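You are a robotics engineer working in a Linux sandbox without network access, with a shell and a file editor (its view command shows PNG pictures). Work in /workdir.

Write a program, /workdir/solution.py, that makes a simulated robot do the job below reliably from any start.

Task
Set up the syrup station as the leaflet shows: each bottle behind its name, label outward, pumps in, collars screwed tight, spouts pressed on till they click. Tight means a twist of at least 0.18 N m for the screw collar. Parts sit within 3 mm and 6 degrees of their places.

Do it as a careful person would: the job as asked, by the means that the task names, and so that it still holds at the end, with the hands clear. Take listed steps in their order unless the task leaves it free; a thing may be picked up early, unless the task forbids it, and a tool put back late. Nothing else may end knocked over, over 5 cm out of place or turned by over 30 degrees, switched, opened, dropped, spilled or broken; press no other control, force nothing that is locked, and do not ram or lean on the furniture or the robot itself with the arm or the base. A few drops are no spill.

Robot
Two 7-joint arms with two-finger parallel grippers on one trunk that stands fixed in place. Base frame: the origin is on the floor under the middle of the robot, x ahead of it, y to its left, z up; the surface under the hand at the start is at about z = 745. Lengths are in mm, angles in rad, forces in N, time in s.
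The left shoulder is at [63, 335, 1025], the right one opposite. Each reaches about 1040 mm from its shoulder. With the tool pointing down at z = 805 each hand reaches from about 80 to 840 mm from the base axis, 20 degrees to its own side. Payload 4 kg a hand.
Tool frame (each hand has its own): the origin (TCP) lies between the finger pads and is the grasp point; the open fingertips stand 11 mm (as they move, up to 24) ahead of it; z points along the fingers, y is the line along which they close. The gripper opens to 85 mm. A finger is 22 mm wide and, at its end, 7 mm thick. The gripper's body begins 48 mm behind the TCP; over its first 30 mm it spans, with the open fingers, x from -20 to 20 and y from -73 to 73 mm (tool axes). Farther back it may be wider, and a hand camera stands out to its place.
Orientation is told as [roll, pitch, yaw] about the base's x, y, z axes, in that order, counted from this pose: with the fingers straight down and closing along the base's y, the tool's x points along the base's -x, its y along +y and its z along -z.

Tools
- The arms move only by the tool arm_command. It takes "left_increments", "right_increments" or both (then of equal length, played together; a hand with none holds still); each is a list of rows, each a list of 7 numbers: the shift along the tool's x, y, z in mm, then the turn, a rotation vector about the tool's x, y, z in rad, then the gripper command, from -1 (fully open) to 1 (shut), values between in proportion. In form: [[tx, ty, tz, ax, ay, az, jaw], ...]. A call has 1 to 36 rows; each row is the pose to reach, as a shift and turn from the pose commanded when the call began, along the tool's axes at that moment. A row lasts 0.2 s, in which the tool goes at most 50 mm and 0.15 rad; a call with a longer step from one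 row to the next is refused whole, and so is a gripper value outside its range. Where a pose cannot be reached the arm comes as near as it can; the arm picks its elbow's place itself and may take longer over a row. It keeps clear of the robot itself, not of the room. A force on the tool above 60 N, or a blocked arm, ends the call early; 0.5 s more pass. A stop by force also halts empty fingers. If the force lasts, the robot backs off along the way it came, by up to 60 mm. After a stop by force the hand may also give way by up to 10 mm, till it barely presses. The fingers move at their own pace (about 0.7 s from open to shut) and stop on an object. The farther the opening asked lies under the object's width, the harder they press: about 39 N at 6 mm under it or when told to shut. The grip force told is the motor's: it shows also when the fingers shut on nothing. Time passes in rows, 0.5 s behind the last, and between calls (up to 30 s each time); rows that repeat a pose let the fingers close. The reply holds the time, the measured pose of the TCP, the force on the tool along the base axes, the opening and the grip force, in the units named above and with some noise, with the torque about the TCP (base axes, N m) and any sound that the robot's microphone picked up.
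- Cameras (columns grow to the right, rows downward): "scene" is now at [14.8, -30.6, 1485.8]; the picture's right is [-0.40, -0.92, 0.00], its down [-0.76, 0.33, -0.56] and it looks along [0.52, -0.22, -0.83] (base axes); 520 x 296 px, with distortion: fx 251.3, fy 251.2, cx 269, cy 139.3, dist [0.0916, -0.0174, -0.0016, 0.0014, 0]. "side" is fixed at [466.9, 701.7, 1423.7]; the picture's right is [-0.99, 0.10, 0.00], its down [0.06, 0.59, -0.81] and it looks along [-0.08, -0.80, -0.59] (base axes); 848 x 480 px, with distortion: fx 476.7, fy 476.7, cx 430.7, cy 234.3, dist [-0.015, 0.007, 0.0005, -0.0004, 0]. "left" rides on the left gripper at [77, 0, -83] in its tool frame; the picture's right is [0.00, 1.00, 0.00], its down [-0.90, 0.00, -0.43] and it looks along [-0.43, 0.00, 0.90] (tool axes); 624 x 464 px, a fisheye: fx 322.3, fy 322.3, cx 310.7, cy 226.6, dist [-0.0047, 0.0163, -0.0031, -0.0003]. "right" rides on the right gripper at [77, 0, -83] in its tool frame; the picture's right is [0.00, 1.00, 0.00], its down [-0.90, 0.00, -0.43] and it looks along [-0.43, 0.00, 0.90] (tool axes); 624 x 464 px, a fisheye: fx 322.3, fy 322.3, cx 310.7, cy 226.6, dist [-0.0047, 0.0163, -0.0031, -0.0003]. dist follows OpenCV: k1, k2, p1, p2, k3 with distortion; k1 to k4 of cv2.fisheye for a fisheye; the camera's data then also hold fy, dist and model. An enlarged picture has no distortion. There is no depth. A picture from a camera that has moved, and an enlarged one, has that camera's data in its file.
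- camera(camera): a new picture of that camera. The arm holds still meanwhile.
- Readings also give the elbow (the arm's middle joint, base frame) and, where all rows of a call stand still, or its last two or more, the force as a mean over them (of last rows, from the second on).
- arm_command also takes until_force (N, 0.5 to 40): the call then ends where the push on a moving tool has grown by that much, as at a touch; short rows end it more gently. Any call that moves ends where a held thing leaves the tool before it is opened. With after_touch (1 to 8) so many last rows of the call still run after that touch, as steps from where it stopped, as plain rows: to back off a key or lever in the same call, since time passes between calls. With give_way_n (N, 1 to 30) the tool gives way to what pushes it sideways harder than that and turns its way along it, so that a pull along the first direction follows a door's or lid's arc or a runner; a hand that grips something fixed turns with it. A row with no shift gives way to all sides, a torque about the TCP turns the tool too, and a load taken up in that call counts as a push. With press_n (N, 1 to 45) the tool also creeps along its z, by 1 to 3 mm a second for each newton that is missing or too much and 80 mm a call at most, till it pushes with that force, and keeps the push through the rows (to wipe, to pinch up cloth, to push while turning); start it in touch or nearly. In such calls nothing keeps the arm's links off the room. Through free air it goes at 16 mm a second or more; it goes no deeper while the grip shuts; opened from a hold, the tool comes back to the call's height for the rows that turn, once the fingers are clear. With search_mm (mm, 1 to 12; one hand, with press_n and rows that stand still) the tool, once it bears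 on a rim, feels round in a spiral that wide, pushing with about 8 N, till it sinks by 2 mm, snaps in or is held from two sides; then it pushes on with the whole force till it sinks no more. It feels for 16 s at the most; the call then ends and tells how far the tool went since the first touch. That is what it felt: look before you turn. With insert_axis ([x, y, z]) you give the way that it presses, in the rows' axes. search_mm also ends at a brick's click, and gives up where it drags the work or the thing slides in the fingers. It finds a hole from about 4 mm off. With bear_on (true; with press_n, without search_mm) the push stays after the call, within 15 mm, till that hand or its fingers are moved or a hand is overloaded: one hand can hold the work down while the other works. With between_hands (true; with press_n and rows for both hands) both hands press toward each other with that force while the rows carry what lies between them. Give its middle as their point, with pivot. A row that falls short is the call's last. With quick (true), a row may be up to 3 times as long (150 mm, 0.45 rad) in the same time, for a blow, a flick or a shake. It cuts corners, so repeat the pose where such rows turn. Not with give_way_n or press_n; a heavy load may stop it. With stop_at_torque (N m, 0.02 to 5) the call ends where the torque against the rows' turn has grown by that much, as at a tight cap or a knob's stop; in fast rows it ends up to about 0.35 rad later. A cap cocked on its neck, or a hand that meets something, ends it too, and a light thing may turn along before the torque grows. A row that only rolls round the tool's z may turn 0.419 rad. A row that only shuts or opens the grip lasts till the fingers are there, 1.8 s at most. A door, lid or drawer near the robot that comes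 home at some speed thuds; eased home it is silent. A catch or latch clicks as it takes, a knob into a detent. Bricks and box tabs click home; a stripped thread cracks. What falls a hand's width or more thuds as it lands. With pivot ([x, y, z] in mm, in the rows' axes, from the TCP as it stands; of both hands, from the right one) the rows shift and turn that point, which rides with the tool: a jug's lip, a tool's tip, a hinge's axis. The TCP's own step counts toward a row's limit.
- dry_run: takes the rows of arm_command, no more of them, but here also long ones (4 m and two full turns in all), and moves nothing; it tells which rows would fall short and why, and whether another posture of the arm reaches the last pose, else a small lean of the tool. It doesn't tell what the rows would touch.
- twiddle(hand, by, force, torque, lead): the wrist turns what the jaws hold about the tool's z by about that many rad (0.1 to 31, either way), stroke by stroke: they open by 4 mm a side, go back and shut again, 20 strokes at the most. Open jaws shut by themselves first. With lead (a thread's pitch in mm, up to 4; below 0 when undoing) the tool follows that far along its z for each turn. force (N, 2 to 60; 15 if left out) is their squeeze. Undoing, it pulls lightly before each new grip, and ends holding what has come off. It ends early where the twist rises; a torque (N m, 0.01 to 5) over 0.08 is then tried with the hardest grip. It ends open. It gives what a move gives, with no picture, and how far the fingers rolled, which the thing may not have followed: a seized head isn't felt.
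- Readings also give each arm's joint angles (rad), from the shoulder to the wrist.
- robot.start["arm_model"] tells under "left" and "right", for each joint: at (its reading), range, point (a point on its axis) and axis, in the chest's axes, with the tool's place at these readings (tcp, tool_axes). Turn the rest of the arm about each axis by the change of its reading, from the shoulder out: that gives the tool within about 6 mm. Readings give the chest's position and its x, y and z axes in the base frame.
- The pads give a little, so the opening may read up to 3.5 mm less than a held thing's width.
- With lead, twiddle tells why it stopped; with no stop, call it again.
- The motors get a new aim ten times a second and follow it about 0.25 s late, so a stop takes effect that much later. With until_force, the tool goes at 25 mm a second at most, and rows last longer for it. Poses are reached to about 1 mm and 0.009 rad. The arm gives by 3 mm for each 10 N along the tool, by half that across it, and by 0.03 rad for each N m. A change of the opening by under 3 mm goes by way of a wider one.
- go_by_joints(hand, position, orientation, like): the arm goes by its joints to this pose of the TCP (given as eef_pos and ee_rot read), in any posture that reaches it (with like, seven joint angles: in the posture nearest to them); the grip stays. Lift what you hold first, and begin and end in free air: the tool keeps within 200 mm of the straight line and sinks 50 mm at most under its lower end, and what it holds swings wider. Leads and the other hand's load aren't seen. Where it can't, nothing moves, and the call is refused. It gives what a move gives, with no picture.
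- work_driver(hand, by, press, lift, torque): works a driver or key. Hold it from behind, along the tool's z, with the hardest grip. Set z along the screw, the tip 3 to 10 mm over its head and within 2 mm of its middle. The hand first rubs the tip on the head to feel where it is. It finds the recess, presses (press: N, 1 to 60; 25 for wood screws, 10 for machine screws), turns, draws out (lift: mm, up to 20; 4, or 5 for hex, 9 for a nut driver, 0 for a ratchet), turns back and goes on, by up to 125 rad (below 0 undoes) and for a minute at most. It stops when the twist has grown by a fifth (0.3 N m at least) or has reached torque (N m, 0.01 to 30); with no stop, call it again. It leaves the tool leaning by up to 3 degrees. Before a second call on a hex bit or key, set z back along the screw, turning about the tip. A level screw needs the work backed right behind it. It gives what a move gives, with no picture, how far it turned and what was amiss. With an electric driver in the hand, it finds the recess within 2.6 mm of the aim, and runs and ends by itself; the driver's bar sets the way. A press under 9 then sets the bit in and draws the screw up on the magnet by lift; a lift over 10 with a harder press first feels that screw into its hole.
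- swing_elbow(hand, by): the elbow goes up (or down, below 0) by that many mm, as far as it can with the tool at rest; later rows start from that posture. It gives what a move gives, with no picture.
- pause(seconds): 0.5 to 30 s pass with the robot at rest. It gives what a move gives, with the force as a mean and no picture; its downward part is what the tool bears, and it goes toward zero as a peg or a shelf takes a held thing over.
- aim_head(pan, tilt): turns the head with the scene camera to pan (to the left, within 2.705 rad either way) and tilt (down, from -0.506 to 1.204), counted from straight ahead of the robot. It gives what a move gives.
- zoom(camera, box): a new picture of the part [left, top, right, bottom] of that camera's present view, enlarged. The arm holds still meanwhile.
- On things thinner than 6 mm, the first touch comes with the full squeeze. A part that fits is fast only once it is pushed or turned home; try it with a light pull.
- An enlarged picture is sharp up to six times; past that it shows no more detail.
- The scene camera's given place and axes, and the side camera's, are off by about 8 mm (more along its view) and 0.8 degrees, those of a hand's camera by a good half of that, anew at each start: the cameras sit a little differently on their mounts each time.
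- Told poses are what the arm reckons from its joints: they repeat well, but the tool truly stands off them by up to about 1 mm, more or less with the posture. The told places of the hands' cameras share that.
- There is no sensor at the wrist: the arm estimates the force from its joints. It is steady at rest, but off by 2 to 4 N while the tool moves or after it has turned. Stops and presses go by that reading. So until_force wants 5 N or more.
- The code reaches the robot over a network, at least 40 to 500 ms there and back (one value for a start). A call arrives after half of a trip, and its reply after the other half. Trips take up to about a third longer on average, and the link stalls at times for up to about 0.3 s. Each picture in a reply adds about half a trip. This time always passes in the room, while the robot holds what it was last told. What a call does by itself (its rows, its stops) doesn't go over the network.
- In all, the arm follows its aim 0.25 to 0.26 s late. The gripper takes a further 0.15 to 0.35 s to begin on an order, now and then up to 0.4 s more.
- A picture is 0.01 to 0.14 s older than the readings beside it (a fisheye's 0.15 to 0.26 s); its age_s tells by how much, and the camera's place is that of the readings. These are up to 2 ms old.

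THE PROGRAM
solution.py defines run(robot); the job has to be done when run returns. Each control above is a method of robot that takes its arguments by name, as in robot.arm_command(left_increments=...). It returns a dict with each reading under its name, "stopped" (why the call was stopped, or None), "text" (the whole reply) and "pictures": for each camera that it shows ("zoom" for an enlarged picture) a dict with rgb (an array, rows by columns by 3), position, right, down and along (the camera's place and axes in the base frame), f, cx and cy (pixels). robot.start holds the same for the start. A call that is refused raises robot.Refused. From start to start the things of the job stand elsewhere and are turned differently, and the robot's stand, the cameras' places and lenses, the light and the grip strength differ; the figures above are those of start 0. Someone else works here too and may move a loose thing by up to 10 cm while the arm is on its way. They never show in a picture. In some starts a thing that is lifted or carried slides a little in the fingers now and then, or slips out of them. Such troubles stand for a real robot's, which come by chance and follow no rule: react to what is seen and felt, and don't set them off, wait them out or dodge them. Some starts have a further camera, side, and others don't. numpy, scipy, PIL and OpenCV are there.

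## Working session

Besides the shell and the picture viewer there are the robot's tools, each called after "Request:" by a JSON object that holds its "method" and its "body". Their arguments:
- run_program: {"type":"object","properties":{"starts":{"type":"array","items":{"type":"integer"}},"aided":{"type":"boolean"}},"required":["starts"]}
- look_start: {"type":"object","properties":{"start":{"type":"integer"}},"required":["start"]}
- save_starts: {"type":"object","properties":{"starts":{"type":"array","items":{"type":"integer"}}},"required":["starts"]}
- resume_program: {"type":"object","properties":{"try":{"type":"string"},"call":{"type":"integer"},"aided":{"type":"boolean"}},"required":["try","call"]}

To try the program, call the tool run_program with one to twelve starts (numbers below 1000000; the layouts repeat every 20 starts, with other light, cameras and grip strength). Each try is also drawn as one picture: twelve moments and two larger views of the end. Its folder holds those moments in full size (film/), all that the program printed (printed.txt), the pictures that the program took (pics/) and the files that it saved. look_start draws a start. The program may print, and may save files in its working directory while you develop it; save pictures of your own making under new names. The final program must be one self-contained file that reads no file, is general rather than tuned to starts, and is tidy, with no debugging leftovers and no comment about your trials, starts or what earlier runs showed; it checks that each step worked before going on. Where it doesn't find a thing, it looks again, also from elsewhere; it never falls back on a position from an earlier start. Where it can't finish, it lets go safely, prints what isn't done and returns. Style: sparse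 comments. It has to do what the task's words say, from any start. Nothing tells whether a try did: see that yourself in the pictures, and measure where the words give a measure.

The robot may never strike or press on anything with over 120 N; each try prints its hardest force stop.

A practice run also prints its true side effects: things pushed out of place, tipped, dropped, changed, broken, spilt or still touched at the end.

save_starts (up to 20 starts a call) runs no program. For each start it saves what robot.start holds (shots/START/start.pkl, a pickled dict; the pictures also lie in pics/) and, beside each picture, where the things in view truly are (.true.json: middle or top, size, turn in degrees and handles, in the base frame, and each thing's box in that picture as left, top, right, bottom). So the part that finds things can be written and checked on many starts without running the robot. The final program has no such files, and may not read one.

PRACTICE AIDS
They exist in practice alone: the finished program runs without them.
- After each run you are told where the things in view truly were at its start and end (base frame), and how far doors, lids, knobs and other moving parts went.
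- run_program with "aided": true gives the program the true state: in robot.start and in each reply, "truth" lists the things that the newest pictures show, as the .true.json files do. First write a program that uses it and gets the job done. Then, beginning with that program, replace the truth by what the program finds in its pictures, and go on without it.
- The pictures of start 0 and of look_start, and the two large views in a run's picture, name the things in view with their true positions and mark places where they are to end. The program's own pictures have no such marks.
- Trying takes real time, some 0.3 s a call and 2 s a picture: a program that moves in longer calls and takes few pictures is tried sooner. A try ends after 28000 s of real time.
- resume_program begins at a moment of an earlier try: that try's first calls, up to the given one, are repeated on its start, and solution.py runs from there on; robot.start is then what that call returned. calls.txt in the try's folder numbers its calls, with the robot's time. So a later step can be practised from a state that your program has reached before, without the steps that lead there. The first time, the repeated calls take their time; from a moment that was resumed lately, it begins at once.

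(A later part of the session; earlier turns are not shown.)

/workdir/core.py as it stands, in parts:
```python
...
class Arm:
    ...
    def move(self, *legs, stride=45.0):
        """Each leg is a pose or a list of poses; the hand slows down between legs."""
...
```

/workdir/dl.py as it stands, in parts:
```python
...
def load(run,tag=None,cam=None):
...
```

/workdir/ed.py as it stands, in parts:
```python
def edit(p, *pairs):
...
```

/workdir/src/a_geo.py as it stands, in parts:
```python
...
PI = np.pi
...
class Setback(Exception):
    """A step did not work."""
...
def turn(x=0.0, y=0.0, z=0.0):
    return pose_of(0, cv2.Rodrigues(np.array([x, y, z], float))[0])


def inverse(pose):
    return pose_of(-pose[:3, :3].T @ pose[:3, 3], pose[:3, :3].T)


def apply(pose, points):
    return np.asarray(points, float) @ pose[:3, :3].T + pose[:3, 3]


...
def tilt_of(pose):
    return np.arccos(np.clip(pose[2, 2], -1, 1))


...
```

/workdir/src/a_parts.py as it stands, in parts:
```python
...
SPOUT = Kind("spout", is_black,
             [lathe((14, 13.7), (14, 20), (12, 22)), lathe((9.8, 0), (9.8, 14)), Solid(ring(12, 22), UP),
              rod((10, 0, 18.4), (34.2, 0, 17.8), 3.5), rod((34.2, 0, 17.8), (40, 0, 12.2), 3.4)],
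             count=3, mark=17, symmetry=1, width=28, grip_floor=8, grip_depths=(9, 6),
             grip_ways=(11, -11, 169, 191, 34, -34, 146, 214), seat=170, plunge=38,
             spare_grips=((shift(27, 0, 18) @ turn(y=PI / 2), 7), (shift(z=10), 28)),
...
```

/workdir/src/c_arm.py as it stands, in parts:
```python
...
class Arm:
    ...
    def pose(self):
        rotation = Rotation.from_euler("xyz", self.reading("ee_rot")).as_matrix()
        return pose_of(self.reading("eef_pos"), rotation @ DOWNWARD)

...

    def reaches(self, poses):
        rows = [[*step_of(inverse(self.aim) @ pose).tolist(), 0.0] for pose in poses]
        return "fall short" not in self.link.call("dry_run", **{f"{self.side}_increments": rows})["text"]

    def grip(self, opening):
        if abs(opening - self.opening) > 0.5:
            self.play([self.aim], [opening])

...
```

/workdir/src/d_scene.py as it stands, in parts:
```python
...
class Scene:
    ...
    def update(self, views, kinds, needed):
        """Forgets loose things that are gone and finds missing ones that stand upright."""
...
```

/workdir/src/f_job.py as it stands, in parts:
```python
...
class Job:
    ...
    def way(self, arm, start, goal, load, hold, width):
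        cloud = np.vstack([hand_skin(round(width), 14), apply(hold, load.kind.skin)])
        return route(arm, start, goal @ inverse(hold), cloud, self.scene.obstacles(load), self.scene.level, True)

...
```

```bash
cd /workdir; cat src/dev.py; cat src/x_drop.py; cat sm; cat cl; cat ed.py; cat t8.py
```

```text
import os, pickle, time, builtins, traceback
np.set_printoptions(suppress=True, precision=2, linewidth=200)
def log(*a):
    builtins.print(*a, file=open('log.txt', 'a'))
class Tap:
    def __init__(s, robot):
        s._r = robot; s.start = dict(robot.start); s.Refused = robot.Refused; s.n = 0; s.last = robot.start; s.truth = None
        if 'arm_model' not in s.start: s.start['arm_model'] = pickle.load(open('/workdir/shots/0/start.pkl', 'rb'))['arm_model']
        os.makedirs('rec', exist_ok=True); s.tag = ''
    def __getattr__(s, name):
        def f(**k):
            r = getattr(s._r, name)(**k); s.n += 1
            if 'left_eef_pos' in r: s.last = r
            if r.get('pictures'):
                (c, p), = r['pictures'].items()
                s.truth = r.get('truth')
                q = dict(p); q['rgb'] = cv2.imencode('.png', np.asarray(p['rgb'])[:, :, ::-1])[1]
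                pickle.dump(dict(pic=q, cam=k['camera'], truth=r.get('truth'), tag=s.tag, state={a: b for a, b in s.last.items() if a.startswith(('left_', 'right_'))}), open('rec/%03d.pkl' % s.n, 'wb'))
            side = 'left' if 'left_increments' in k or k.get('hand') == 'left' or k.get('camera') == 'left' else 'right'
            extra = [l[:160] for l in r['text'].split('\n') if not l.startswith(('time', 'left_', 'right_', 'chest', 'head', 'pictures', 'left joints', 'right joints', 'taken')) and 'cy of its own' not in l]
            opts = {a: b for a, b in k.items() if not a.endswith('increments')}
            g = lambda n: s.last[side + '_' + n]
            builtins.print(s.n, name, side[0], 't', s.last['time'], opts or '', *(() if name in ('camera', 'zoom', 'dry_run') else ('p', g('eef_pos'), 'r', g('ee_rot'), 'F', g('ft_force'), 'Tz', g('ft_torque')[2], 'gap', g('finger_gap'), g('grip_force'), 'el', g('elbow'), 'q7', g('joint angles')[6])), extra or '', file=open('calls.log', 'a'))
            return r
        return f
TAP = None
def _true(kind, pose):
    if not TAP.truth: return ''
    mid = {'pump': [0, 0, -38], 'collar': [0, 0, 9], 'spout': [14.7, 0, 11]}.get(kind.name, [0, 0, 65])
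    T = [t for t in TAP.truth if (t['name'] == 'syrup pump' if kind is PUMP else kind.name[:4] in t['name'])]
    if not T: return ''
    c = apply(pose, mid); t = min(T, key=lambda t: norm(c - t['centre']))
    return 'err %s yaw %.1f tilt %s' % (np.round(c - t['centre'], 1), np.degrees(wrap(heading(pose[:3, 0]) - np.radians(t['yaw'] - 90))) * bool(kind.symmetry), t['tilt'])
def _short(a):
    if isinstance(a, Thing): return a.kind.name[:4] + str(a.pose[:3, 3].round())
    if isinstance(a, Kind): return a.name[:4]
    if isinstance(a, Arm): return a.side[0]
    if isinstance(a, np.ndarray) and a.shape == (4, 4): return str(a[:3, 3].round(1)) + '/%.0f' % np.degrees(tilt_of(a))
    if isinstance(a, (list, tuple)): return '(' + ' '.join(map(_short, a)) + ')'
    if isinstance(a, (float, np.floating)): return '%.2f' % a
    return str(a)
def _wrap(name):
    f = getattr(Job, name)
    def g(self, *a, **k):
        old, TAP.tag = TAP.tag, name; t = time.process_time(); n = TAP.n
        try: r = f(self, *a, **k)
        except Setback as e: log('#%d-%d t%.0f' % (n, TAP.n, TAP.last['time']), name, _short(a), 'SETBACK', e); raise
        finally: TAP.tag = old
        log('#%d-%d t%.0f' % (n, TAP.n, TAP.last['time']), name, _short(a), '' if r is None else '-> ' + _short(r), 'cpu %.1f' % (time.process_time() - t))
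        if name in ('install', 'screw', 'calibrate'): _save(self)
        return r
    setattr(Job, name, g)
def _save(job):
    sc = job.scene
    pickle.dump(dict(arms=[(a.fix, a.caddy, a.lens.white, a.opening, a.aim) for a in job.arms], arm=job.arms.index(job.arm), names=[KINDS.index(k) for k in job.names],
                     scene=(sc.board, sc.half * 2, sc.caddy), holes=sc.rack_holes, things=[(KINDS.index(t.kind), t.pose, t.pocket, t.label_known, t.proven) for t in sc.things], time=TAP.last['time']), open('rec/state_%03d.st' % TAP.n, 'wb'))
def _restore(job, path):
    d = pickle.load(open(path, 'rb'))
    for a, s in zip(job.arms, d['arms']): a.fix, a.caddy, a.lens.white, a.opening, a.aim = s
    job.arm = job.arms[d['arm']]; job.names = [KINDS[k] for k in d['names']]; job.scene = Scene(*d['scene']); job.scene.rack_holes = d['holes']
    for k, p, pk, l, ti in d['things']:
        job.scene.things.append(Thing(KINDS[k], p, pk, l, ti))
for _n in 'find_station calibrate touch_caddy hunt read_label plan take carry insert put_down install collar_depth stroke screw inspect relay survey'.split():
    if hasattr(Job, _n): _wrap(_n)
_fit_near, _fit_held, _run, _add = fit_near, fit_held, run, Scene.add
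def fit_near(kind, pose, views, *a):
    s, p = _fit_near(kind, pose, views, *a); log('     near#%d' % TAP.n, kind.name[:4], '%.2f' % s, 'moved', (p - pose)[:3, 3].round(1), _true(kind, p)); return s, p
def fit_held(kind, tool, gap, hold, view):
    s, h = _fit_held(kind, tool, gap, hold, view)
    log('     held#%d' % TAP.n, kind.name[:4], '%.2f' % s, h[:3, 3].round(1), 'd', (h - hold)[:3, 3].round(1), np.degrees(step_of(h @ inverse(hold))[3:]).round(1), _true(kind, tool @ h)); return s, h
def _add2(self, kind, pose):
    r = _add(self, kind, pose)
    if r: log('     found#%d' % TAP.n, kind.name[:4], _short(pose), _true(kind, pose))
    return r
Scene.add = _add2
_fit_fallen, _pof = fit_fallen, print_on_faces
def fit_fallen(kind, place, views):
    s, p = _fit_fallen(kind, place, views); log('     fallen#%d' % TAP.n, kind.name[:4], '%.2f' % s, _short(p), _true(kind, p)); return s, p
def print_on_faces(pose, view):
    a = _pof(pose, view); log('     print#%d' % TAP.n, TAP.tag, a.round(3).tolist()); return a
def run(robot):
    global TAP
    TAP = Tap(robot); log(os.getcwd())
    try: globals().get('dev_run', _run)(TAP)
    except Exception: log(traceback.format_exc()); print('CRASH', traceback.format_exc()[-300:])
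    import resource
    log('END t', TAP.last['time'], 'calls', TAP.n, 'cpu', time.process_time(), 'MB', resource.getrusage(0).ru_maxrss // 1024)
def print(*a):
    log('PRINT', *a)
    if not a[0].startswith('Could'): builtins.print(' '.join(a)[:300 if a[0] == 'CRASH' else 70])
def dev_run(tap):
    rng = np.random.default_rng(int(abs(tap.start['right_eef_pos'][0]) * 10))
    job = Job(tap)
    while 'pump' not in (step := job.steps_left()[0])[0]:
        try:
            if job.load: job.put_down()
            step[1]()
        except Setback as e: log('setback', e)
    sc = job.scene
    for rnd in range(3):
        places = []
        for kind in (PUMP, COLLAR, SPOUT):
            try:
                thing = min(sc.loose(kind), key=lambda t: apart(t.pose, sc.caddy))
                arm, hold, goal = job.plan(thing, sc.seat(kind, rnd))
                job.take(thing, arm, hold)
                legs = job.way(arm, arm.aim, shift(z=kind.plunge) @ sc.caddy @ goal @ inverse(job.hold), thing, job.hold)
                poses = [p for leg in legs for p in leg]; k = int(rng.uniform(0.4, 0.85) * len(poses))
                arm.move(poses[:k], stride=24); at = (arm.pose @ job.hold)[:3, 3]
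                arm.grip(kind.width + 6); job.load = None; sc.things.remove(thing)
                arm.look(); log('DROP', kind.name, apply(inverse(sc.caddy), at)); places.append(np.r_[at[:2], sc.level + 20])
            except (Setback, ValueError, TypeError) as e:
                log('setback', e); job.load = None; job.arm.grip(60); job.arm.aim = job.arm.pose; job.arm.move(shift(z=80) @ job.arm.aim)
        tap.tag = 'drop%d' % rnd
        for centre in (places[0], (places[1] + places[2]) / 2):
            job.use(job.nearer_arm(centre))
            for roll in (0.9, 2.4, 3.9):
                if job.stand_over(centre, 320, roll): job.arm.look(around(centre, 250))
        log('TRUTH', tap.n, [(t['name'][-6:], apply(inverse(sc.caddy), t['centre']).round().tolist(), t['tilt']) for t in tap.truth if t['tilt']])
        _save(job)
#!/bin/bash
# summary of a batch
for r in /workdir/runs/$1*; do echo "== $(basename $r) grip $(grep -o "gap [0-9.]* [0-9.]*" $r/calls.log | awk '{print $NF}' | sort -n | tail -1) $(grep END $r/log.txt | cut -c1-60)"
grep -E "SETBACK" $r/log.txt | grep -v -E " (install|screw) " | sed -E 's/\(.*\) SETBACK/:/' | cut -c1-130 | head -${2:-12}; grep -E "screw.*SETBACK|PRINT (Not|The)|Error" $r/log.txt | cut -c1-130
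grep -E "heard: (thud|crack|pop)|left the tool" $r/calls.log | sed -E "s/ (arm_command|pause) .*q7 \S+//" | cut -c1-110 | head -8
python - $r <<'PY'
import sys,re,numpy as np
for l in open(sys.argv[1]+'/log.txt'):
    m=re.search(r'held#(\d+) (\w+) (\S+) \[.*?\] d \[(.*?)\] \[(.*?)\]',l)
    if m:
        d=np.array(m.group(4).split(),float); a=np.array(m.group(5).split(),float)
        if abs(d).max()>3 or abs(a).max()>4 or float(m.group(3))<.5: print('  slide',l.strip()[4:150])
PY
done
#!/usr/bin/env python
import sys,re
r,a,b=sys.argv[1],int(sys.argv[2]),int(sys.argv[3])
for l in open(f'/workdir/runs/{r}/calls.log'):
    if a<=int(l.split()[0])<=b and (len(sys.argv)>4 or l.split()[1] not in('zoom','camera')):
        l=l.replace('arm_command ','').replace(', ',' ').replace("'",'').replace('stop_at_torque: ','T').replace('until_force: ','U')
        l=re.sub(r' el \[.*?\]','',l); l=re.sub(r'r \[\S+ \S+ (\S+)\]',r'y\1',l); l=re.sub(r'stopped in row (\d+) \(\w+ hand\)',r'STOP\1',l)
        print(l.strip()[:190])
def edit(p, *pairs):
    s=open(p).read()
    for pair in pairs:
        if len(pair)==3:
            a,b,new=pair; i=s.index(a); j=s.index(b,i) if b else len(s); s=s[:i]+new+s[j:]
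        else:
            assert pair[0] in s, pair[0]; s=s.replace(*pair)
    open(p,'w').write(s)
from t2 import *
import json
class FakeArm(Arm):
    def __init__(s,side):
        s.side=side; s.outward=1 if side=='left' else -1; s.shoulder=np.array([63,335.*s.outward,1025]); s.aim=tool_pose([300,390*s.outward,1065],1.6); s.opening=85; s.caddy=None
def world(s):
    T={}
    for f in glob.glob(f'shots/{s}/pics/*.true.json'):
        for t in json.load(open(f))['things']: T[t['name'],tuple(t['centre'])]=t
    T=list(T.values()); c=[t for t in T if 'caddy' in t['name']][0]['centre']
    cad=shift(c[0],c[1],757)@turn(z=PI); J=Job.__new__(Job); J.arms=[FakeArm('left'),FakeArm('right')]; J.arm=J.arms[0]; J.arms[1].other,J.arms[0].other=J.arms; J.arms[0].caddy=J.arms[1].caddy=cad; J.failed_grips=[]
    J.scene=sc=Scene(cad@shift(40),np.array([300.,700]),cad); sc.rack_holes=[(-50,y) for y in(195,250,305)]
    for k in KINDS:
        for t in T:
            if (k.name[:4] in t['name'] if k is not PUMP else t['name']=='syrup pump'): sc.things.append(Thing(k,truepose(t)))
    return J
if __name__=='__main__':
  for s in map(int,sys.argv[1:]):
    J=world(s); sc=J.scene; out=[]
    for k,p in [(RASPBERRY,2),(MINT,1),(CARAMEL,0)]+[(k,p) for k in(PUMP,COLLAR,SPOUT) for p in range(3)]:
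        if not sc.loose(k): continue
        th=min(sc.loose(k),key=lambda t:apart(t.pose,sc.caddy)); t=time.time(); pl=J.plan(th,[(0,sc.seat(k,p))])
        if pl is None: out.append(k.name[:4]+' NONE %.0fs'%(time.time()-t))
        else:
            a,h,w,g=pl; J.arm=a; legs=J.way(a,th.pose@inverse(h),shift(z=k.plunge)@sc.caddy@g,th,h,w)
            out.append('%s %s %.0f° L%d %.0fs'%(k.name[0],a.side[0],np.degrees(slant(th.pose@inverse(h))),len(legs),time.time()-t))
        th.pose=sc.seat(k,p); th.pocket=p
    print(s,' | '.join(out))
```

```bash
cd /workdir; python - <<'E'
from ed import edit
s=open('src/f_job.py').read().replace('failed_grips','tried_grips'); open('src/f_job.py','w').write(s)
s=open('t8.py').read().replace('failed_grips','tried_grips').replace("np.degrees(slant(th.pose@inverse(h)))","180-np.degrees(tilt_of(th.pose@inverse(h)))"); open('t8.py','w').write(s)
edit('src/c_arm.py',('    def reaches(self','    def grip(self',''))
E
grep -n "failed_grips" *.py src/*.py | grep -v -E "^(core|solution)"; ./mk; (python t8.py 0 1 2 3 4 5 6 7 8 9 > /tmp/a.txt &  python t8.py 10 11 12 13 14 15 16 17 18 19 > /tmp/b.txt; wait); cat /tmp/a.txt /tmp/b.txt
```

```text
1611 core.py
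0 r l 10° L4 0s | m l 0° L3 0s | c l 0° L3 0s | p r 0° L4 0s | p r 0° L4 0s | p r 0° L4 0s | c r 0° L4 0s | c r 0° L4 0s | c r 0° L2 0s | s r 0° L4 0s | s r 0° L4 0s | s r 0° L2 0s
1 r r 0° L4 0s | m r 0° L3 0s | c r 0° L3 0s | p r 0° L4 0s | p r 0° L4 0s | p r 0° L4 0s | c r 0° L4 0s | c r 0° L4 0s | c r 0° L2 0s | s r 0° L4 0s | s r 0° L4 0s | s r 0° L2 0s
2 r l 0° L4 0s | m l 0° L3 0s | c l 0° L3 0s | p l 10° L4 0s | p r 0° L4 0s | p r 0° L4 0s | c r 0° L4 1s | c r 0° L4 1s | c r 0° L2 0s | s l 0° L2 0s | s l 0° L4 0s | s r 0° L2 0s
3 r l 10° L4 0s | m l 0° L3 0s | c l 0° L3 0s | p r 0° L4 0s | p r 0° L4 0s | p r 0° L4 0s | c r 0° L4 0s | c r 0° L4 0s | c r 0° L4 0s | s r 0° L4 0s | s r 0° L4 0s | s r 0° L2 0s
4 r r 0° L3 0s | m r 10° L3 0s | c r 0° L3 0s | p r 0° L4 0s | p r 0° L4 0s | p r 0° L4 0s | c r 0° L4 0s | c r 0° L4 0s | c r 0° L2 0s | s r 0° L4 0s | s r 0° L4 0s | s r 0° L2 0s
5 r l 0° L4 0s | m l 0° L3 0s | c l 0° L3 0s | p l 20° L4 1s | p r 10° L4 1s | p r 0° L4 0s | c l 0° L4 1s | c l 0° L4 0s | c r 0° L2 1s | s l 0° L4 0s | s l 0° L4 0s | s l 0° L2 0s
6 r r 0° L4 0s | m r 10° L3 0s | c r 10° L3 0s | p r 0° L4 0s | p r 0° L4 0s | p r 0° L4 0s | c r 0° L4 0s | c r 0° L4 0s | c r 0° L2 0s | s r 0° L2 0s | s r 0° L4 0s | s r 0° L2 0s
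7 r r 0° L4 0s | m r 0° L3 0s | c r 0° L3 0s | p r 0° L4 0s | p r 0° L4 0s | p r 0° L4 0s | c r 0° L4 0s | c r 0° L4 0s | c r 0° L2 0s | s r 0° L4 0s | s r 0° L2 0s | s r 0° L2 0s
8 r l 0° L4 0s | m l 0° L3 0s | c l 0° L3 0s | p l 20° L4 1s | p r 10° L4 0s | p r 0° L4 0s | c l 0° L4 1s | c l 0° L4 1s | c r 0° L2 0s | s l 0° L4 0s | s l 0° L4 0s | s r 0° L2 0s
9 r l 0° L4 0s | m l 0° L3 0s | c l 0° L3 0s | p r 0° L4 0s | p r 0° L4 0s | p r 0° L4 0s | c r 0° L4 1s | c r 0° L4 0s | c r 0° L2 0s | s l 0° L2 0s | s r 0° L4 0s | s r 0° L2 0s
10 r l 0° L4 0s | m l 0° L3 0s | c l 0° L3 0s | p l 20° L4 1s | p r 10° L4 0s | p r 0° L4 0s | c l 0° L4 1s | c l 10° L4 1s | c l 10° L2 1s | s l 0° L4 0s | s l 0° L2 0s | s l 0° L2 0s
11 r r 0° L4 0s | m r 10° L3 0s | c r 0° L3 0s | p r 0° L4 0s | p r 0° L4 0s | p r 0° L4 0s | c r 0° L4 0s | c r 0° L4 0s | c r 0° L2 0s | s r 0° L4 0s | s r 0° L4 0s | s r 0° L2 0s
12 r l 0° L4 0s | m l 0° L3 0s | c l 0° L3 0s | p r 10° L4 0s | p r 0° L4 0s | p r 0° L4 0s | c r 0° L4 1s | c r 0° L4 1s | c r 0° L2 0s | s l 0° L4 0s | s l 0° L4 0s | s r 0° L2 0s
13 r l 0° L4 0s | m l 0° L3 0s | c l 0° L3 0s | p r 0° L4 0s | p r 0° L4 0s | p r 0° L4 0s | c r 0° L4 0s | c r 0° L4 0s | c r 0° L2 0s | s r 0° L4 0s | s r 0° L4 0s | s r 10° L2 0s
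14 r l 10° L4 0s | m l 0° L3 0s | c l 0° L3 0s | p r 0° L4 0s | p r 0° L4 0s | p r 0° L4 0s | c r 0° L4 0s | c r 0° L4 0s | c r 0° L2 0s | s r 0° L4 0s | s r 0° L4 0s | s r 0° L2 0s
15 r l 0° L4 0s | m l 0° L3 0s | c l 0° L3 0s | p l 0° L4 0s | p l 10° L4 0s | p r 0° L4 0s | c r 0° L4 1s | c r 0° L4 1s | c r 0° L2 0s | s r 0° L4 0s | s r 0° L4 0s | s r 10° L2 0s
16 r l 0° L4 0s | m l 0° L3 0s | c l 0° L3 0s | p r 20° L4 1s | p r 20° L4 0s | p r 10° L4 0s | c l 0° L4 1s | c l 10° L4 0s | c r 10° L2 1s | s l 0° L4 0s | s l 0° L4 0s | s l 10° L2 0s
17 r l 0° L4 0s | m l 0° L3 0s | c l 0° L3 0s | p r 10° L4 0s | p r 0° L4 0s | p r 0° L4 0s | c r 0° L4 1s | c r 0° L4 1s | c r 0° L4 1s | s l 0° L4 0s | s l 0° L4 0s | s r 0° L2 0s
18 r l 0° L4 0s | m l 0° L3 0s | c l 0° L3 0s | p r 10° L4 1s | p r 10° L4 0s | p r 0° L4 0s | c r 10° L4 0s | c r 0° L4 1s | c r 0° L2 0s | s l 0° L4 0s | s l 0° L4 0s | s r 0° L2 0s
19 r r 0° L4 0s | m r 10° L3 0s | c r 10° L3 0s | p r 0° L4 0s | p r 0° L4 0s | p r 0° L4 0s | c r 0° L4 0s | c r 0° L4 0s | c r 0° L4 1s | s r 0° L4 0s | s r 0° L4 0s | s r 0° L2 0s
```

```bash
cd /workdir; cat > src/x_inj.py <<'E'
START = int(os.getcwd().split('start')[-1].split('_')[0]) if 'start' in os.getcwd() else 0
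PLAN = {43: ['label90'], 44: ['yaw'], 45: ['pump'], 46: ['collar'], 47: ['spout'], 48: ['mint bottle']}
PLAN.update(eval(open('/workdir/inj.txt').read()) if os.path.exists('/workdir/inj.txt') else {})
TODO = list(PLAN.get(START, []))
RNG = np.random.default_rng(START)
_rl, _ins, _carry = Job.read_label, Job.insert, Job.carry
def _rl2(self, b):
    _rl(self, b)
    for name, a in (('label90', PI / 2), ('label180', PI)):
        if name in TODO and b.pocket is None:
            TODO.remove(name); b.pose = b.pose @ turn(z=a); log('INJECT', name); break
Job.read_label = _rl2
def _ins2(self, seat, pocket):
    if 'yaw' in TODO and self.load.kind is SPOUT:
        TODO.remove('yaw'); seat = seat @ turn(z=0.21); log('INJECT yaw')
    return _ins(self, seat, pocket)
Job.insert = _ins2
def _carry2(self, goal):
    name, arm = self.load.kind.name, self.arm
    if name in TODO and TAP.tag == 'install' and tilt_of(self.load.pose) < 0.2:
        TODO.remove(name)
        legs = self.way(arm, arm.aim, goal, self.load, self.hold, self.held_gap)
        poses = [p for leg in legs for p in leg]; k = max(2, int(RNG.uniform(0.3, 0.9) * len(poses)))
        arm.move(poses[:k], stride=24); log('INJECT drop', name, apply(inverse(self.scene.caddy), (arm.pose @ self.hold)[:3, 3]))
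        arm.grip(self.held_gap + 6); arm.grip(0)
        raise Setback('injected slip')
    return _carry(self, goal)
Job.carry = _carry2
E
./mk dev src/x_inj.py
```

```text
1611 core.py
```

Request:
{"method": "run_program", "body": {"starts": [40,41,42,43,44,45,46,47,48], "aided": true}}

```text
start 40: the program ran to its end; ended at 705 s after 379 calls; force stops 0; side effects: none; picture: runs/017_start40/film.png
truly, at the start (base frame, mm): caramel syrup bottle middle [419.0, 132.0, 822.0], turned -170.0 degrees; syrup pump middle [525.0, -320.0, 845.0], turned -90.0 degrees; mint syrup bottle middle [510.0, 80.0, 822.0], turned -102.0 degrees; syrup pump middle [525.0, -375.0, 845.0], turned -90.0 degrees; raspberry syrup bottle middle [365.0, 65.0, 822.0], turned -85.0 degrees; syrup pump middle [525.0, -430.0, 845.0], turned -90.0 degrees; screw collar middle [430.0, -295.0, 766.0], turned -90.0 degrees; pump spout middle [345.0, -295.0, 768.0], turned -90.0 degrees; screw collar middle [430.0, -363.0, 766.0], turned -90.0 degrees; pump spout middle [345.0, -363.0, 768.0], turned -90.0 degrees; screw collar middle [430.0, -431.0, 766.0], turned -90.0 degrees; pump spout middle [345.0, -431.0, 768.0], turned -90.0 degrees; syrup caddy middle [475.0, -125.0, 775.0], turned -90.0 degrees; teal parts board middle [435.0, -125.0, 814.0], turned -90.0 degrees; syrup station leaflet middle [717.0, 127.0, 878.0], turned -95.0 degrees
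truly, at the end (base frame, mm): caramel syrup bottle middle [476.0, -46.0, 830.0], turned -92.0 degrees; syrup pump middle [476.0, -46.0, 857.0], turned -95.0 degrees; mint syrup bottle middle [476.0, -126.0, 830.0], turned -91.0 degrees; syrup pump middle [476.0, -126.0, 857.0], turned -98.0 degrees; raspberry syrup bottle middle [475.0, -206.0, 830.0], turned -92.0 degrees; syrup pump middle [475.0, -206.0, 857.0], turned -89.0 degrees; screw collar middle [476.0, -46.0, 891.0], turned -91.0 degrees; pump spout middle [461.0, -46.0, 938.0], turned -90.0 degrees; screw collar middle [476.0, -126.0, 891.0], turned -8.0 degrees; pump spout middle [461.0, -126.0, 938.0], turned -90.0 degrees; screw collar middle [475.0, -206.0, 891.0], turned -97.0 degrees; pump spout middle [460.0, -206.0, 938.0], turned -90.0 degrees
The syrup station is set up.

start 41: the program ran to its end; ended at 837 s after 378 calls; force stops 0; side effects: none; picture: runs/017_start41/film.png
truly, at the start (base frame, mm): caramel syrup bottle middle [499.0, 156.0, 822.0], turned 124.0 degrees; syrup pump middle [625.0, -320.0, 845.0], turned -90.0 degrees; mint syrup bottle middle [598.0, 72.0, 822.0], turned 151.0 degrees; syrup pump middle [625.0, -375.0, 845.0], turned -90.0 degrees; raspberry syrup bottle middle [465.0, 65.0, 822.0], turned -85.0 degrees; syrup pump middle [625.0, -430.0, 845.0], turned -90.0 degrees; screw collar middle [530.0, -295.0, 766.0], turned -90.0 degrees; pump spout middle [445.0, -295.0, 768.0], turned -90.0 degrees; screw collar middle [530.0, -363.0, 766.0], turned -90.0 degrees; pump spout middle [455.0, -382.0, 768.0], turned 83.0 degrees; screw collar middle [530.0, -431.0, 766.0], turned -90.0 degrees; pump spout middle [435.0, -442.0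, 768.0], turned -128.0 degrees; syrup caddy middle [575.0, -125.0, 775.0], turned -90.0 degrees; teal parts board middle [535.0, -125.0, 814.0], turned -90.0 degrees; syrup station leaflet middle [871.0, 47.0, 878.0], turned -96.0 degrees
truly, at the end (base frame, mm): caramel syrup bottle middle [575.0, -45.0, 830.0], turned -92.0 degrees; syrup pump middle [574.0, -45.0, 857.0], turned -90.0 degrees; mint syrup bottle middle [575.0, -125.0, 830.0], turned -92.0 degrees; syrup pump middle [575.0, -125.0, 857.0], turned -87.0 degrees; raspberry syrup bottle middle [575.0, -205.0, 830.0], turned -92.0 degrees; syrup pump middle [575.0, -205.0, 857.0], turned -88.0 degrees; screw collar middle [575.0, -45.0, 891.0], turned -89.0 degrees; pump spout middle [559.0, -45.0, 938.0], turned -91.0 degrees; screw collar middle [575.0, -125.0, 891.0], turned -98.0 degrees; pump spout middle [560.0, -125.0, 938.0], turned -88.0 degrees; screw collar middle [575.0, -205.0, 891.0], turned -98.0 degrees; pump spout middle [560.0, -205.0, 938.0], turned -89.0 degrees
The syrup station is set up.

start 42: the program ran to its end; ended at 959 s after 481 calls; force stops 0; side effects: none; picture: runs/017_start42/film.png
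truly, at the start (base frame, mm): caramel syrup bottle middle [408.0, 369.0, 822.0], turned -76.0 degrees; syrup pump middle [525.0, -120.0, 845.0], turned -90.0 degrees; mint syrup bottle middle [496.0, 294.0, 822.0], turned -102.0 degrees; syrup pump middle [525.0, -175.0, 845.0], turned -90.0 degrees; raspberry syrup bottle middle [357.0, 284.0, 822.0], turned -95.0 degrees; syrup pump middle [525.0, -230.0, 845.0], turned -90.0 degrees; screw collar middle [430.0, -95.0, 766.0], turned -90.0 degrees; pump spout middle [337.0, -90.0, 768.0], turned 2.0 degrees; screw collar middle [430.0, -163.0, 766.0], turned -90.0 degrees; pump spout middle [345.0, -163.0, 768.0], turned -90.0 degrees; screw collar middle [430.0, -231.0, 766.0], turned -90.0 degrees; pump spout middle [345.0, -231.0, 768.0], turned -90.0 degrees; syrup station leaflet middle [703.0, 257.0, 878.0], turned -89.0 degrees; syrup caddy middle [475.0, 75.0, 775.0], turned -90.0 degrees; teal parts board middle [435.0, 75.0, 814.0], turned -90.0 degrees
truly, at the end (base frame, mm): caramel syrup bottle middle [476.0, 155.0, 830.0], turned -92.0 degrees; syrup pump middle [476.0, 155.0, 857.0], turned -109.0 degrees; mint syrup bottle middle [475.0, 75.0, 830.0], turned -92.0 degrees; syrup pump middle [476.0, 75.0, 857.0], turned -92.0 degrees; raspberry syrup bottle middle [475.0, -5.0, 830.0], turned -92.0 degrees; syrup pump middle [475.0, -5.0, 857.0], turned -106.0 degrees; screw collar middle [476.0, 155.0, 891.0], turned -102.0 degrees; pump spout middle [461.0, 155.0, 938.0], turned -90.0 degrees; screw collar middle [475.0, 75.0, 891.0], turned -98.0 degrees; pump spout middle [460.0, 75.0, 938.0], turned -90.0 degrees; screw collar middle [475.0, -5.0, 891.0], turned -130.0 degrees; pump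 spout middle [459.0, -5.0, 938.0], turned -89.0 degrees
The syrup station is set up.

start 43: the program ran to its end; ended at 857 s after 402 calls; force stops 0; side effects: none; picture: runs/017_start43/film.png
truly, at the start (base frame, mm): caramel syrup bottle middle [465.0, 210.0, 822.0], turned -82.0 degrees; syrup pump middle [575.0, -270.0, 845.0], turned -90.0 degrees; mint syrup bottle middle [560.0, 130.0, 822.0], turned -102.0 degrees; syrup pump middle [575.0, -325.0, 845.0], turned -90.0 degrees; raspberry syrup bottle middle [415.0, 115.0, 822.0], turned -85.0 degrees; syrup pump middle [575.0, -380.0, 845.0], turned -90.0 degrees; screw collar middle [480.0, -245.0, 766.0], turned -90.0 degrees; pump spout middle [395.0, -245.0, 768.0], turned -90.0 degrees; screw collar middle [480.0, -313.0, 766.0], turned -90.0 degrees; pump spout middle [395.0, -313.0, 768.0], turned -90.0 degrees; screw collar middle [489.0, -385.0, 766.0], turned -69.0 degrees; pump spout middle [395.0, -381.0, 768.0], turned -90.0 degrees; syrup caddy middle [525.0, -75.0, 775.0], turned -90.0 degrees; teal parts board middle [485.0, -75.0, 814.0], turned -90.0 degrees
truly, at the end (base frame, mm): caramel syrup bottle middle [526.0, 5.0, 830.0], turned -92.0 degrees; syrup pump middle [526.0, 6.0, 857.0], turned -83.0 degrees; mint syrup bottle middle [525.0, -75.0, 830.0], turned -92.0 degrees; syrup pump middle [526.0, -75.0, 857.0], turned -84.0 degrees; raspberry syrup bottle middle [525.0, -155.0, 830.0], turned -91.0 degrees; syrup pump middle [525.0, -155.0, 857.0], turned -87.0 degrees; screw collar middle [526.0, 5.0, 891.0], turned 22.0 degrees; pump spout middle [511.0, 6.0, 938.0], turned -90.0 degrees; screw collar middle [525.0, -75.0, 891.0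], turned -47.0 degrees; pump spout middle [510.0, -75.0, 938.0], turned -91.0 degrees; screw collar middle [525.0, -155.0, 891.0], turned -75.0 degrees; pump spout middle [510.0, -155.0, 938.0], turned -91.0 degrees
The syrup station is set up.

start 44: the program ran to its end; ended at 1851 s after 750 calls; force stops 1, the hardest at 83 N; side effects: syrup spout1 is still touched; picture: runs/017_start44/film.png
truly, at the start (base frame, mm): caramel syrup bottle middle [515.0, 160.0, 822.0], turned -82.0 degrees; syrup pump middle [625.0, -320.0, 845.0], turned -90.0 degrees; mint syrup bottle middle [610.0, 80.0, 822.0], turned -102.0 degrees; syrup pump middle [625.0, -375.0, 845.0], turned -90.0 degrees; raspberry syrup bottle middle [478.0, 53.0, 822.0], turned 69.0 degrees; syrup pump middle [625.0, -430.0, 845.0], turned -90.0 degrees; screw collar middle [530.0, -295.0, 766.0], turned -90.0 degrees; pump spout middle [445.0, -295.0, 768.0], turned -90.0 degrees; screw collar middle [530.0, -363.0, 766.0], turned -90.0 degrees; pump spout middle [445.0, -363.0, 768.0], turned -90.0 degrees; screw collar middle [511.0, -426.0, 766.0], turned -90.0 degrees; pump spout middle [445.0, -431.0, 768.0], turned -90.0 degrees; syrup caddy middle [575.0, -125.0, 775.0], turned -90.0 degrees; syrup station leaflet middle [860.0, 116.0, 878.0], turned -93.0 degrees; teal parts board middle [535.0, -125.0, 814.0], turned -90.0 degrees
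truly, at the end (base frame, mm): caramel syrup bottle middle [373.0, 200.0, 779.0], turned -119.0 degrees; syrup pump middle [350.0, 214.0, 773.0], turned -122.0 degrees; mint syrup bottle middle [575.0, -125.0, 830.0], turned -92.0 degrees; syrup pump middle [576.0, -125.0, 857.0], turned -74.0 degrees; raspberry syrup bottle middle [575.0, -205.0, 830.0], turned -92.0 degrees; syrup pump middle [575.0, -205.0, 857.0], turned -94.0 degrees; screw collar middle [322.0, 231.0, 765.0], turned 86.0 degrees; pump spout middle [11.0, 174.0, 66.0], turned 49.0 degrees; screw collar middle [575.0, -125.0, 891.0], turned -169.0 degrees; pump spout middle [567.0, -319.0, 768.0], turned -59.0 degrees; screw collar middle [575.0, -205.0, 891.0], turned -102.0 degrees; pump spout middle [470.0, 148.0, 768.0], turned -69.0 degrees
Not done: fit the spout of the caramel bottle; fit the spout of the mi

start 45: the program ran to its end; ended at 1462 s after 379 calls; force stops 0; side effects: none; picture: runs/017_start45/film.png
truly, at the start (base frame, mm): caramel syrup bottle middle [445.0, 364.0, 822.0], turned -169.0 degrees; syrup pump middle [575.0, -120.0, 845.0], turned -90.0 degrees; mint syrup bottle middle [571.0, 277.0, 822.0], turned -135.0 degrees; syrup pump middle [575.0, -175.0, 845.0], turned -90.0 degrees; raspberry syrup bottle middle [415.0, 265.0, 822.0], turned -85.0 degrees; syrup pump middle [575.0, -230.0, 845.0], turned -90.0 degrees; screw collar middle [480.0, -95.0, 766.0], turned -90.0 degrees; pump spout middle [397.0, -69.0, 768.0], turned -172.0 degrees; screw collar middle [480.0, -163.0, 766.0], turned -90.0 degrees; pump spout middle [395.0, -163.0, 768.0], turned -90.0 degrees; screw collar middle [480.0, -231.0, 766.0], turned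 -90.0 degrees; pump spout middle [404.0, -221.0, 768.0], turned -72.0 degrees; syrup caddy middle [525.0, 75.0, 775.0], turned -90.0 degrees; teal parts board middle [485.0, 75.0, 814.0], turned -90.0 degrees
truly, at the end (base frame, mm): caramel syrup bottle middle [526.0, 156.0, 830.0], turned -90.0 degrees; syrup pump middle [566.0, -61.0, 767.0], turned -99.0 degrees; mint syrup bottle middle [525.0, 75.0, 830.0], turned -90.0 degrees; syrup pump middle [526.0, 155.0, 857.0], turned -88.0 degrees; raspberry syrup bottle middle [525.0, -5.0, 830.0], turned -90.0 degrees; syrup pump middle [525.0, 74.0, 857.0], turned -87.0 degrees; screw collar middle [480.0, -95.0, 766.0], turned -90.0 degrees; pump spout middle [397.0, -69.0, 768.0], turned -172.0 degrees; screw collar middle [480.0, -163.0, 766.0], turned -90.0 degrees; pump spout middle [395.0, -163.0, 768.0], turned -90.0 degrees; screw collar middle [480.0, -231.0, 766.0], turned -90.0 degrees; pump spout middle [404.0, -221.0, 768.0], turned -72.0 degrees
Not done: fit the pump of the raspberry bottle; fit the collar of the

start 46: the program ran to its end; ended at 1248 s after 495 calls; force stops 0; side effects: syrup collar1 on the floor; picture: runs/017_start46/film.png
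truly, at the start (base frame, mm): caramel syrup bottle middle [465.0, 210.0, 822.0], turned -82.0 degrees; syrup pump middle [575.0, -270.0, 845.0], turned -90.0 degrees; mint syrup bottle middle [560.0, 130.0, 822.0], turned -102.0 degrees; syrup pump middle [575.0, -325.0, 845.0], turned -90.0 degrees; raspberry syrup bottle middle [404.0, 100.0, 822.0], turned 92.0 degrees; syrup pump middle [575.0, -380.0, 845.0], turned -90.0 degrees; screw collar middle [480.0, -245.0, 766.0], turned -90.0 degrees; pump spout middle [387.0, -247.0, 768.0], turned -30.0 degrees; screw collar middle [480.0, -313.0, 766.0], turned -90.0 degrees; pump spout middle [395.0, -313.0, 768.0], turned -90.0 degrees; screw collar middle [480.0, -381.0, 766.0], turned -90.0 degrees; pump spout middle [395.0, -381.0, 768.0], turned -90.0 degrees; syrup caddy middle [525.0, -75.0, 775.0], turned -90.0 degrees; teal parts board middle [485.0, -75.0, 814.0], turned -90.0 degrees
truly, at the end (base frame, mm): caramel syrup bottle middle [526.0, 5.0, 830.0], turned -90.0 degrees; syrup pump middle [526.0, 5.0, 857.0], turned -79.0 degrees; mint syrup bottle middle [525.0, -75.0, 830.0], turned -90.0 degrees; syrup pump middle [525.0, -75.0, 857.0], turned -94.0 degrees; raspberry syrup bottle middle [525.0, -154.0, 830.0], turned -90.0 degrees; syrup pump middle [525.0, -154.0, 857.0], turned -84.0 degrees; screw collar middle [309.0, -297.0, 9.0], turned 166.0 degrees; pump spout middle [387.0, -247.0, 768.0], turned -30.0 degrees; screw collar middle [526.0, 5.0, 897.0], turned -77.0 degrees; pump spout middle [395.0, -313.0, 768.0], turned -90.0 degrees; screw collar middle [525.0, -75.0, 897.0], turned -99.0 degrees; pump spout middle [395.0, -381.0, 768.0], turned -90.0 degrees
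Not done: fit the collar of the raspberry bottle; tighten the collar o

start 47: the program ran to its end; ended at 828 s after 370 calls; force stops 0; side effects: none; picture: runs/017_start47/film.png
truly, at the start (base frame, mm): caramel syrup bottle middle [458.0, 145.0, 822.0], turned 34.0 degrees; syrup pump middle [575.0, -320.0, 845.0], turned -90.0 degrees; mint syrup bottle middle [560.0, 80.0, 822.0], turned -102.0 degrees; syrup pump middle [575.0, -375.0, 845.0], turned -90.0 degrees; raspberry syrup bottle middle [415.0, 65.0, 822.0], turned -85.0 degrees; syrup pump middle [575.0, -430.0, 845.0], turned -90.0 degrees; screw collar middle [480.0, -295.0, 766.0], turned -90.0 degrees; pump spout middle [395.0, -295.0, 768.0], turned -90.0 degrees; screw collar middle [480.0, -363.0, 766.0], turned -90.0 degrees; pump spout middle [408.0, -369.0, 768.0], turned 35.0 degrees; screw collar middle [480.0, -431.0, 766.0], turned -90.0 degrees; pump spout middle [395.0, -431.0, 768.0], turned -90.0 degrees; syrup caddy middle [525.0, -125.0, 775.0], turned -90.0 degrees; teal parts board middle [485.0, -125.0, 814.0], turned -90.0 degrees; syrup station leaflet middle [803.0, 145.0, 878.0], turned -99.0 degrees
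truly, at the end (base frame, mm): caramel syrup bottle middle [526.0, -45.0, 830.0], turned -92.0 degrees; syrup pump middle [526.0, -45.0, 857.0], turned -92.0 degrees; mint syrup bottle middle [526.0, -125.0, 830.0], turned -92.0 degrees; syrup pump middle [526.0, -125.0, 857.0], turned -91.0 degrees; raspberry syrup bottle middle [525.0, -205.0, 830.0], turned -92.0 degrees; syrup pump middle [526.0, -205.0, 857.0], turned -77.0 degrees; screw collar middle [526.0, -45.0, 891.0], turned -29.0 degrees; pump spout middle [469.0, -130.0, 783.0], turned -87.0 degrees; screw collar middle [526.0, -125.0, 891.0], turned 2.0 degrees; pump spout middle [511.0, -44.0, 938.0], turned -92.0 degrees; screw collar middle [525.0, -205.0, 891.0], turned -45.0 degrees; pump spout middle [511.0, -125.0, 938.0], turned -90.0 degrees
Not done: fit the spout of the raspberry bottle; check the spouts.

start 48: the program ran to its end; ended at 848 s after 422 calls; force stops 0; side effects: none; picture: runs/017_start48/film.png
truly, at the start (base frame, mm): caramel syrup bottle middle [522.0, 369.0, 822.0], turned -131.0 degrees; syrup pump middle [625.0, -120.0, 845.0], turned -90.0 degrees; mint syrup bottle middle [596.0, 282.0, 822.0], turned 98.0 degrees; syrup pump middle [625.0, -175.0, 845.0], turned -90.0 degrees; raspberry syrup bottle middle [465.0, 265.0, 822.0], turned -85.0 degrees; syrup pump middle [625.0, -230.0, 845.0], turned -90.0 degrees; screw collar middle [517.0, -100.0, 766.0], turned 154.0 degrees; pump spout middle [445.0, -95.0, 768.0], turned -90.0 degrees; screw collar middle [530.0, -163.0, 766.0], turned -90.0 degrees; pump spout middle [445.0, -163.0, 768.0], turned -90.0 degrees; screw collar middle [525.0, -249.0, 766.0], turned 96.0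 degrees; pump spout middle [445.0, -231.0, 768.0], turned -90.0 degrees; syrup caddy middle [575.0, 75.0, 775.0], turned -90.0 degrees; teal parts board middle [535.0, 75.0, 814.0], turned -90.0 degrees
truly, at the end (base frame, mm): caramel syrup bottle middle [576.0, 154.0, 830.0], turned -92.0 degrees; syrup pump middle [576.0, 154.0, 857.0], turned -95.0 degrees; mint syrup bottle middle [575.0, 75.0, 830.0], turned -92.0 degrees; syrup pump middle [576.0, 74.0, 857.0], turned -91.0 degrees; raspberry syrup bottle middle [575.0, -5.0, 830.0], turned -92.0 degrees; syrup pump middle [575.0, -5.0, 857.0], turned -86.0 degrees; screw collar middle [576.0, 154.0, 891.0], turned 127.0 degrees; pump spout middle [561.0, 154.0, 938.0], turned -90.0 degrees; screw collar middle [575.0, 75.0, 891.0], turned -103.0 degrees; pump spout middle [561.0, 75.0, 938.0], turned -90.0 degrees; screw collar middle [575.0, -5.0, 891.0], turned 75.0 degrees; pump spout middle [560.0, -5.0, 938.0], turned -90.0 degrees
The syrup station is set up.
```

```bash
cd /workdir; ./sm 017 7
```

```text
== 017_start40 grip 42.6 END t 704.6 calls 379 cpu 43.143972253 MB 265
PRINT The syrup station is set up.
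== 017_start41 grip 41.5 END t 836.0 calls 378 cpu 47.713891746 MB 263
#50-55 t125 take : a bottle has been moved
PRINT The syrup station is set up.
  slide #120 cara 0.58 [-3.9  1.2 88.2] d [-3.1  1.1 -0.8] [-0.9 -2.2  0.1] err [1.1 0.5 0.6] yaw 0.3 tilt 0
== 017_start42 grip 42.5 END t 959.2 calls 481 cpu 66.019562465 MB 337
#57-58 t145 read_label : the right arm was stopped: stopped in row 13 (right hand): the arm was blocked (upper arm on something ou
#58-59 t147 read_label : the right arm was stopped: stopped in row 3 (right hand): the arm was blocked (upper arm on something out
#59-60 t149 read_label : the right arm was stopped: stopped in row 3 (right hand): the arm was blocked (upper arm on something out
#60-61 t150 read_label : the right arm was stopped: stopped in row 2 (right hand): the arm was blocked (upper arm on something out
#61-62 t152 read_label : the right arm was stopped: stopped in row 2 (right hand): the arm was blocked (upper arm on something out
#250-252 t482 carry : the collar sits badly in the fingers
PRINT The syrup station is set up.
253 ['hardest press of base, trunk or arm so far: 74 N', 'stops so far: 5', 'stopped in row 1 (left hand): the
  slide #106 mint 0.78 [  1.8   2.  145. ] d [2.4 1.8 3.6] [-0.4 -0.   0.6] err [-0.1  1.   0.7] yaw 0.3 tilt 1
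  slide #149 pump 0.69 [-4.8  0.5 32.9] d [-2.2  0.6  4.1] [0.5 2.6 0. ] err [-0.4  1.2 -4.1] yaw -0.0 tilt 0
  slide #252 coll 0.41 [ 5.9 -1.2 52.5] d [ 6.1 -0.2 22.1] [ 1.9 18.3  0.3] err [2.4 3.2 9.8] yaw -0.0 tilt 0
== 017_start43 grip 43.3 END t 856.8 calls 402 cpu 47.586661974 MB 262
#108-120 t255 inspect : the raspberry bottle does not face the front
PRINT The syrup station is set up.
  slide #128 rasp 0.57 [-4.1 -1.5 90.2] d [-3.6 -1.7 -0.4] [ 0.6 -2.4 -0. ] err [-1.8  0.3  0.6] yaw 0.1 tilt 0
  slide #151 pump 0.69 [ 1.5  0.4 27.3] d [-2.1  0.3  3.2] [-0.   1.4 -0. ] err [-0.  -0.5 -0.3] yaw 0.0 tilt 0
== 017_start44 grip 31.6 END t 1851.3 calls 750 cpu 723.331482305 MB 340
#335-400 t730 insert : the spout did not go into its place
#400-403 t738 carry : the right arm was stopped: stopped in row 8 (right hand): the force on the tool passed its limit at 83 N (th
#443-449 t956 carry : the spout sits badly in the fingers
#479-544 t1137 insert : the spout did not go into its place
#607-672 t1513 insert : the spout did not go into its place
#672-675 t1526 carry : the left arm was stopped: out of reach
#672-678 t1529 put_down : the left arm was stopped: out of reach
PRINT Not done: fit the spout of the caramel bottle; fit the spout of the mint bottle; fit the spout of the raspberry bottle; chec
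403 ['heard: pop', 'stops so far: 1, the hardest at 83 N', 'stopped in row 8 (right hand): the force on the to
448 ['heard: thud', 'stops so far: 1, the hardest at 83 N']
450 ['stops so far: 1, the hardest at 83 N', 'stopped in row 1 (right hand): the held thing left the tool; the
551 ['heard: thud, thud', 'stops so far: 1, the hardest at 83 N']
677 ['heard: thud', 'stops so far: 1, the hardest at 83 N']
  slide #55 rasp 0.77 [-1.3 -0.2 93.8] d [-0.9 -0.9  4.8] [ 0.3 -0.2 -0. ] err [ 0.2  0.4 -0.1] yaw -0.0 tilt 0
  slide #75 mint 0.71 [-16.8   0.8  95.5] d [-0.4 -0.1  4.9] [0.3 0.5 0. ] err [-1.4  1.   0. ] yaw -0.0 tilt 1
  slide #449 spou 0.51 [-9.2  0.5 45.8] d [-7.9  1.4 10.9] [-1.4 17.8 25.5] err [  2.1  96.8 189. ] yaw -27.5 tilt 0
  slide #552 spou 0.75 [-2.5 -0.4 33.4] d [-2.7  0.1 -0.6] [ -0.1 -10.5  -0. ] err [ 0.1 -0.4  0.4] yaw 1.2 tilt 10
  slide #605 spou 0.83 [-13.1   0.2  25. ] d [ 2.7  0.2 -5.7] [ 0.5  0.3 -0.1] err [-1.6  0.1 -0.3] yaw -27.5 tilt 73
== 017_start45 grip 28.6 END t 1462.1 calls 379 cpu 1450.768803817 MB 366
#172-177 t467 take : the pump is no longer where it was
#207-211 t649 take : the pump is no longer where it was
#239-243 t823 take : the pump is no longer where it was
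#320-324 t1219 take : the pump is no longer where it was
PRINT Not done: fit the pump of the raspberry bottle; fit the collar of the caramel bottle; fit the collar of the mint bottle; fit
140 ['heard: thud']
  slide #124 cara 0.77 [-0.7 -0.3 89.9] d [3.1 0.6 0.2] [-0.5  2.2  0. ] err [-1.4  0.5  0.4] yaw 0.0 tilt 1
  slide #367 pump 0.73 [ 1.  -0.8 32. ] d [-2.8 -0.   3.7] [-0.   2.5 -0. ] err [ 0.   1.2 -1.8] yaw 0.0 tilt 0
  slide #369 pump 0.76 [ 3.  -0.7 28.8] d [ 1.9  0.1 -3.2] [-0.  -2.6  0. ] err [0.5 0.2 1. ] yaw 0.0 tilt 3
== 017_start46 grip 28.3 END t 1247.6 calls 495 cpu 183.396131063 MB 340
PRINT Not done: fit the collar of the raspberry bottle; tighten the collar of the raspberry bottle; tighten the collar of the mint
174 ['heard: thud']
== 017_start47 grip 34.8 END t 827.8 calls 370 cpu 192.031821766 MB 334
PRINT Not done: fit the spout of the raspberry bottle; check the spouts.
315 ['heard: thud']
  slide #64 rasp 0.83 [ -0.9   0.9 102.1] d [-1.7  0.4 12.3] [-0.1 -1.3  0.3] err [-0.5 -1.1  0.3] yaw -0.9 tilt 2
== 017_start48 grip 23.6 END t 847.3 calls 422 cpu 51.77751459 MB 266
#239-248 t472 take : the fingers did not close on the collar
PRINT The syrup station is set up.
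  slide #80 mint 0.67 [  1.1   1.5 108.1] d [ 1.1  0.6 17.8] [-0.1  1.   0. ] err [-1.8 -1.3 -0.4] yaw -0.0 tilt 3
  slide #82 mint 0.86 [  4.7   2.  108. ] d [ 3.6  0.6 -0.1] [-0.4  2.1 -0. ] err [-1.4 -0.7 -0.7] yaw 0.0 tilt 2
```

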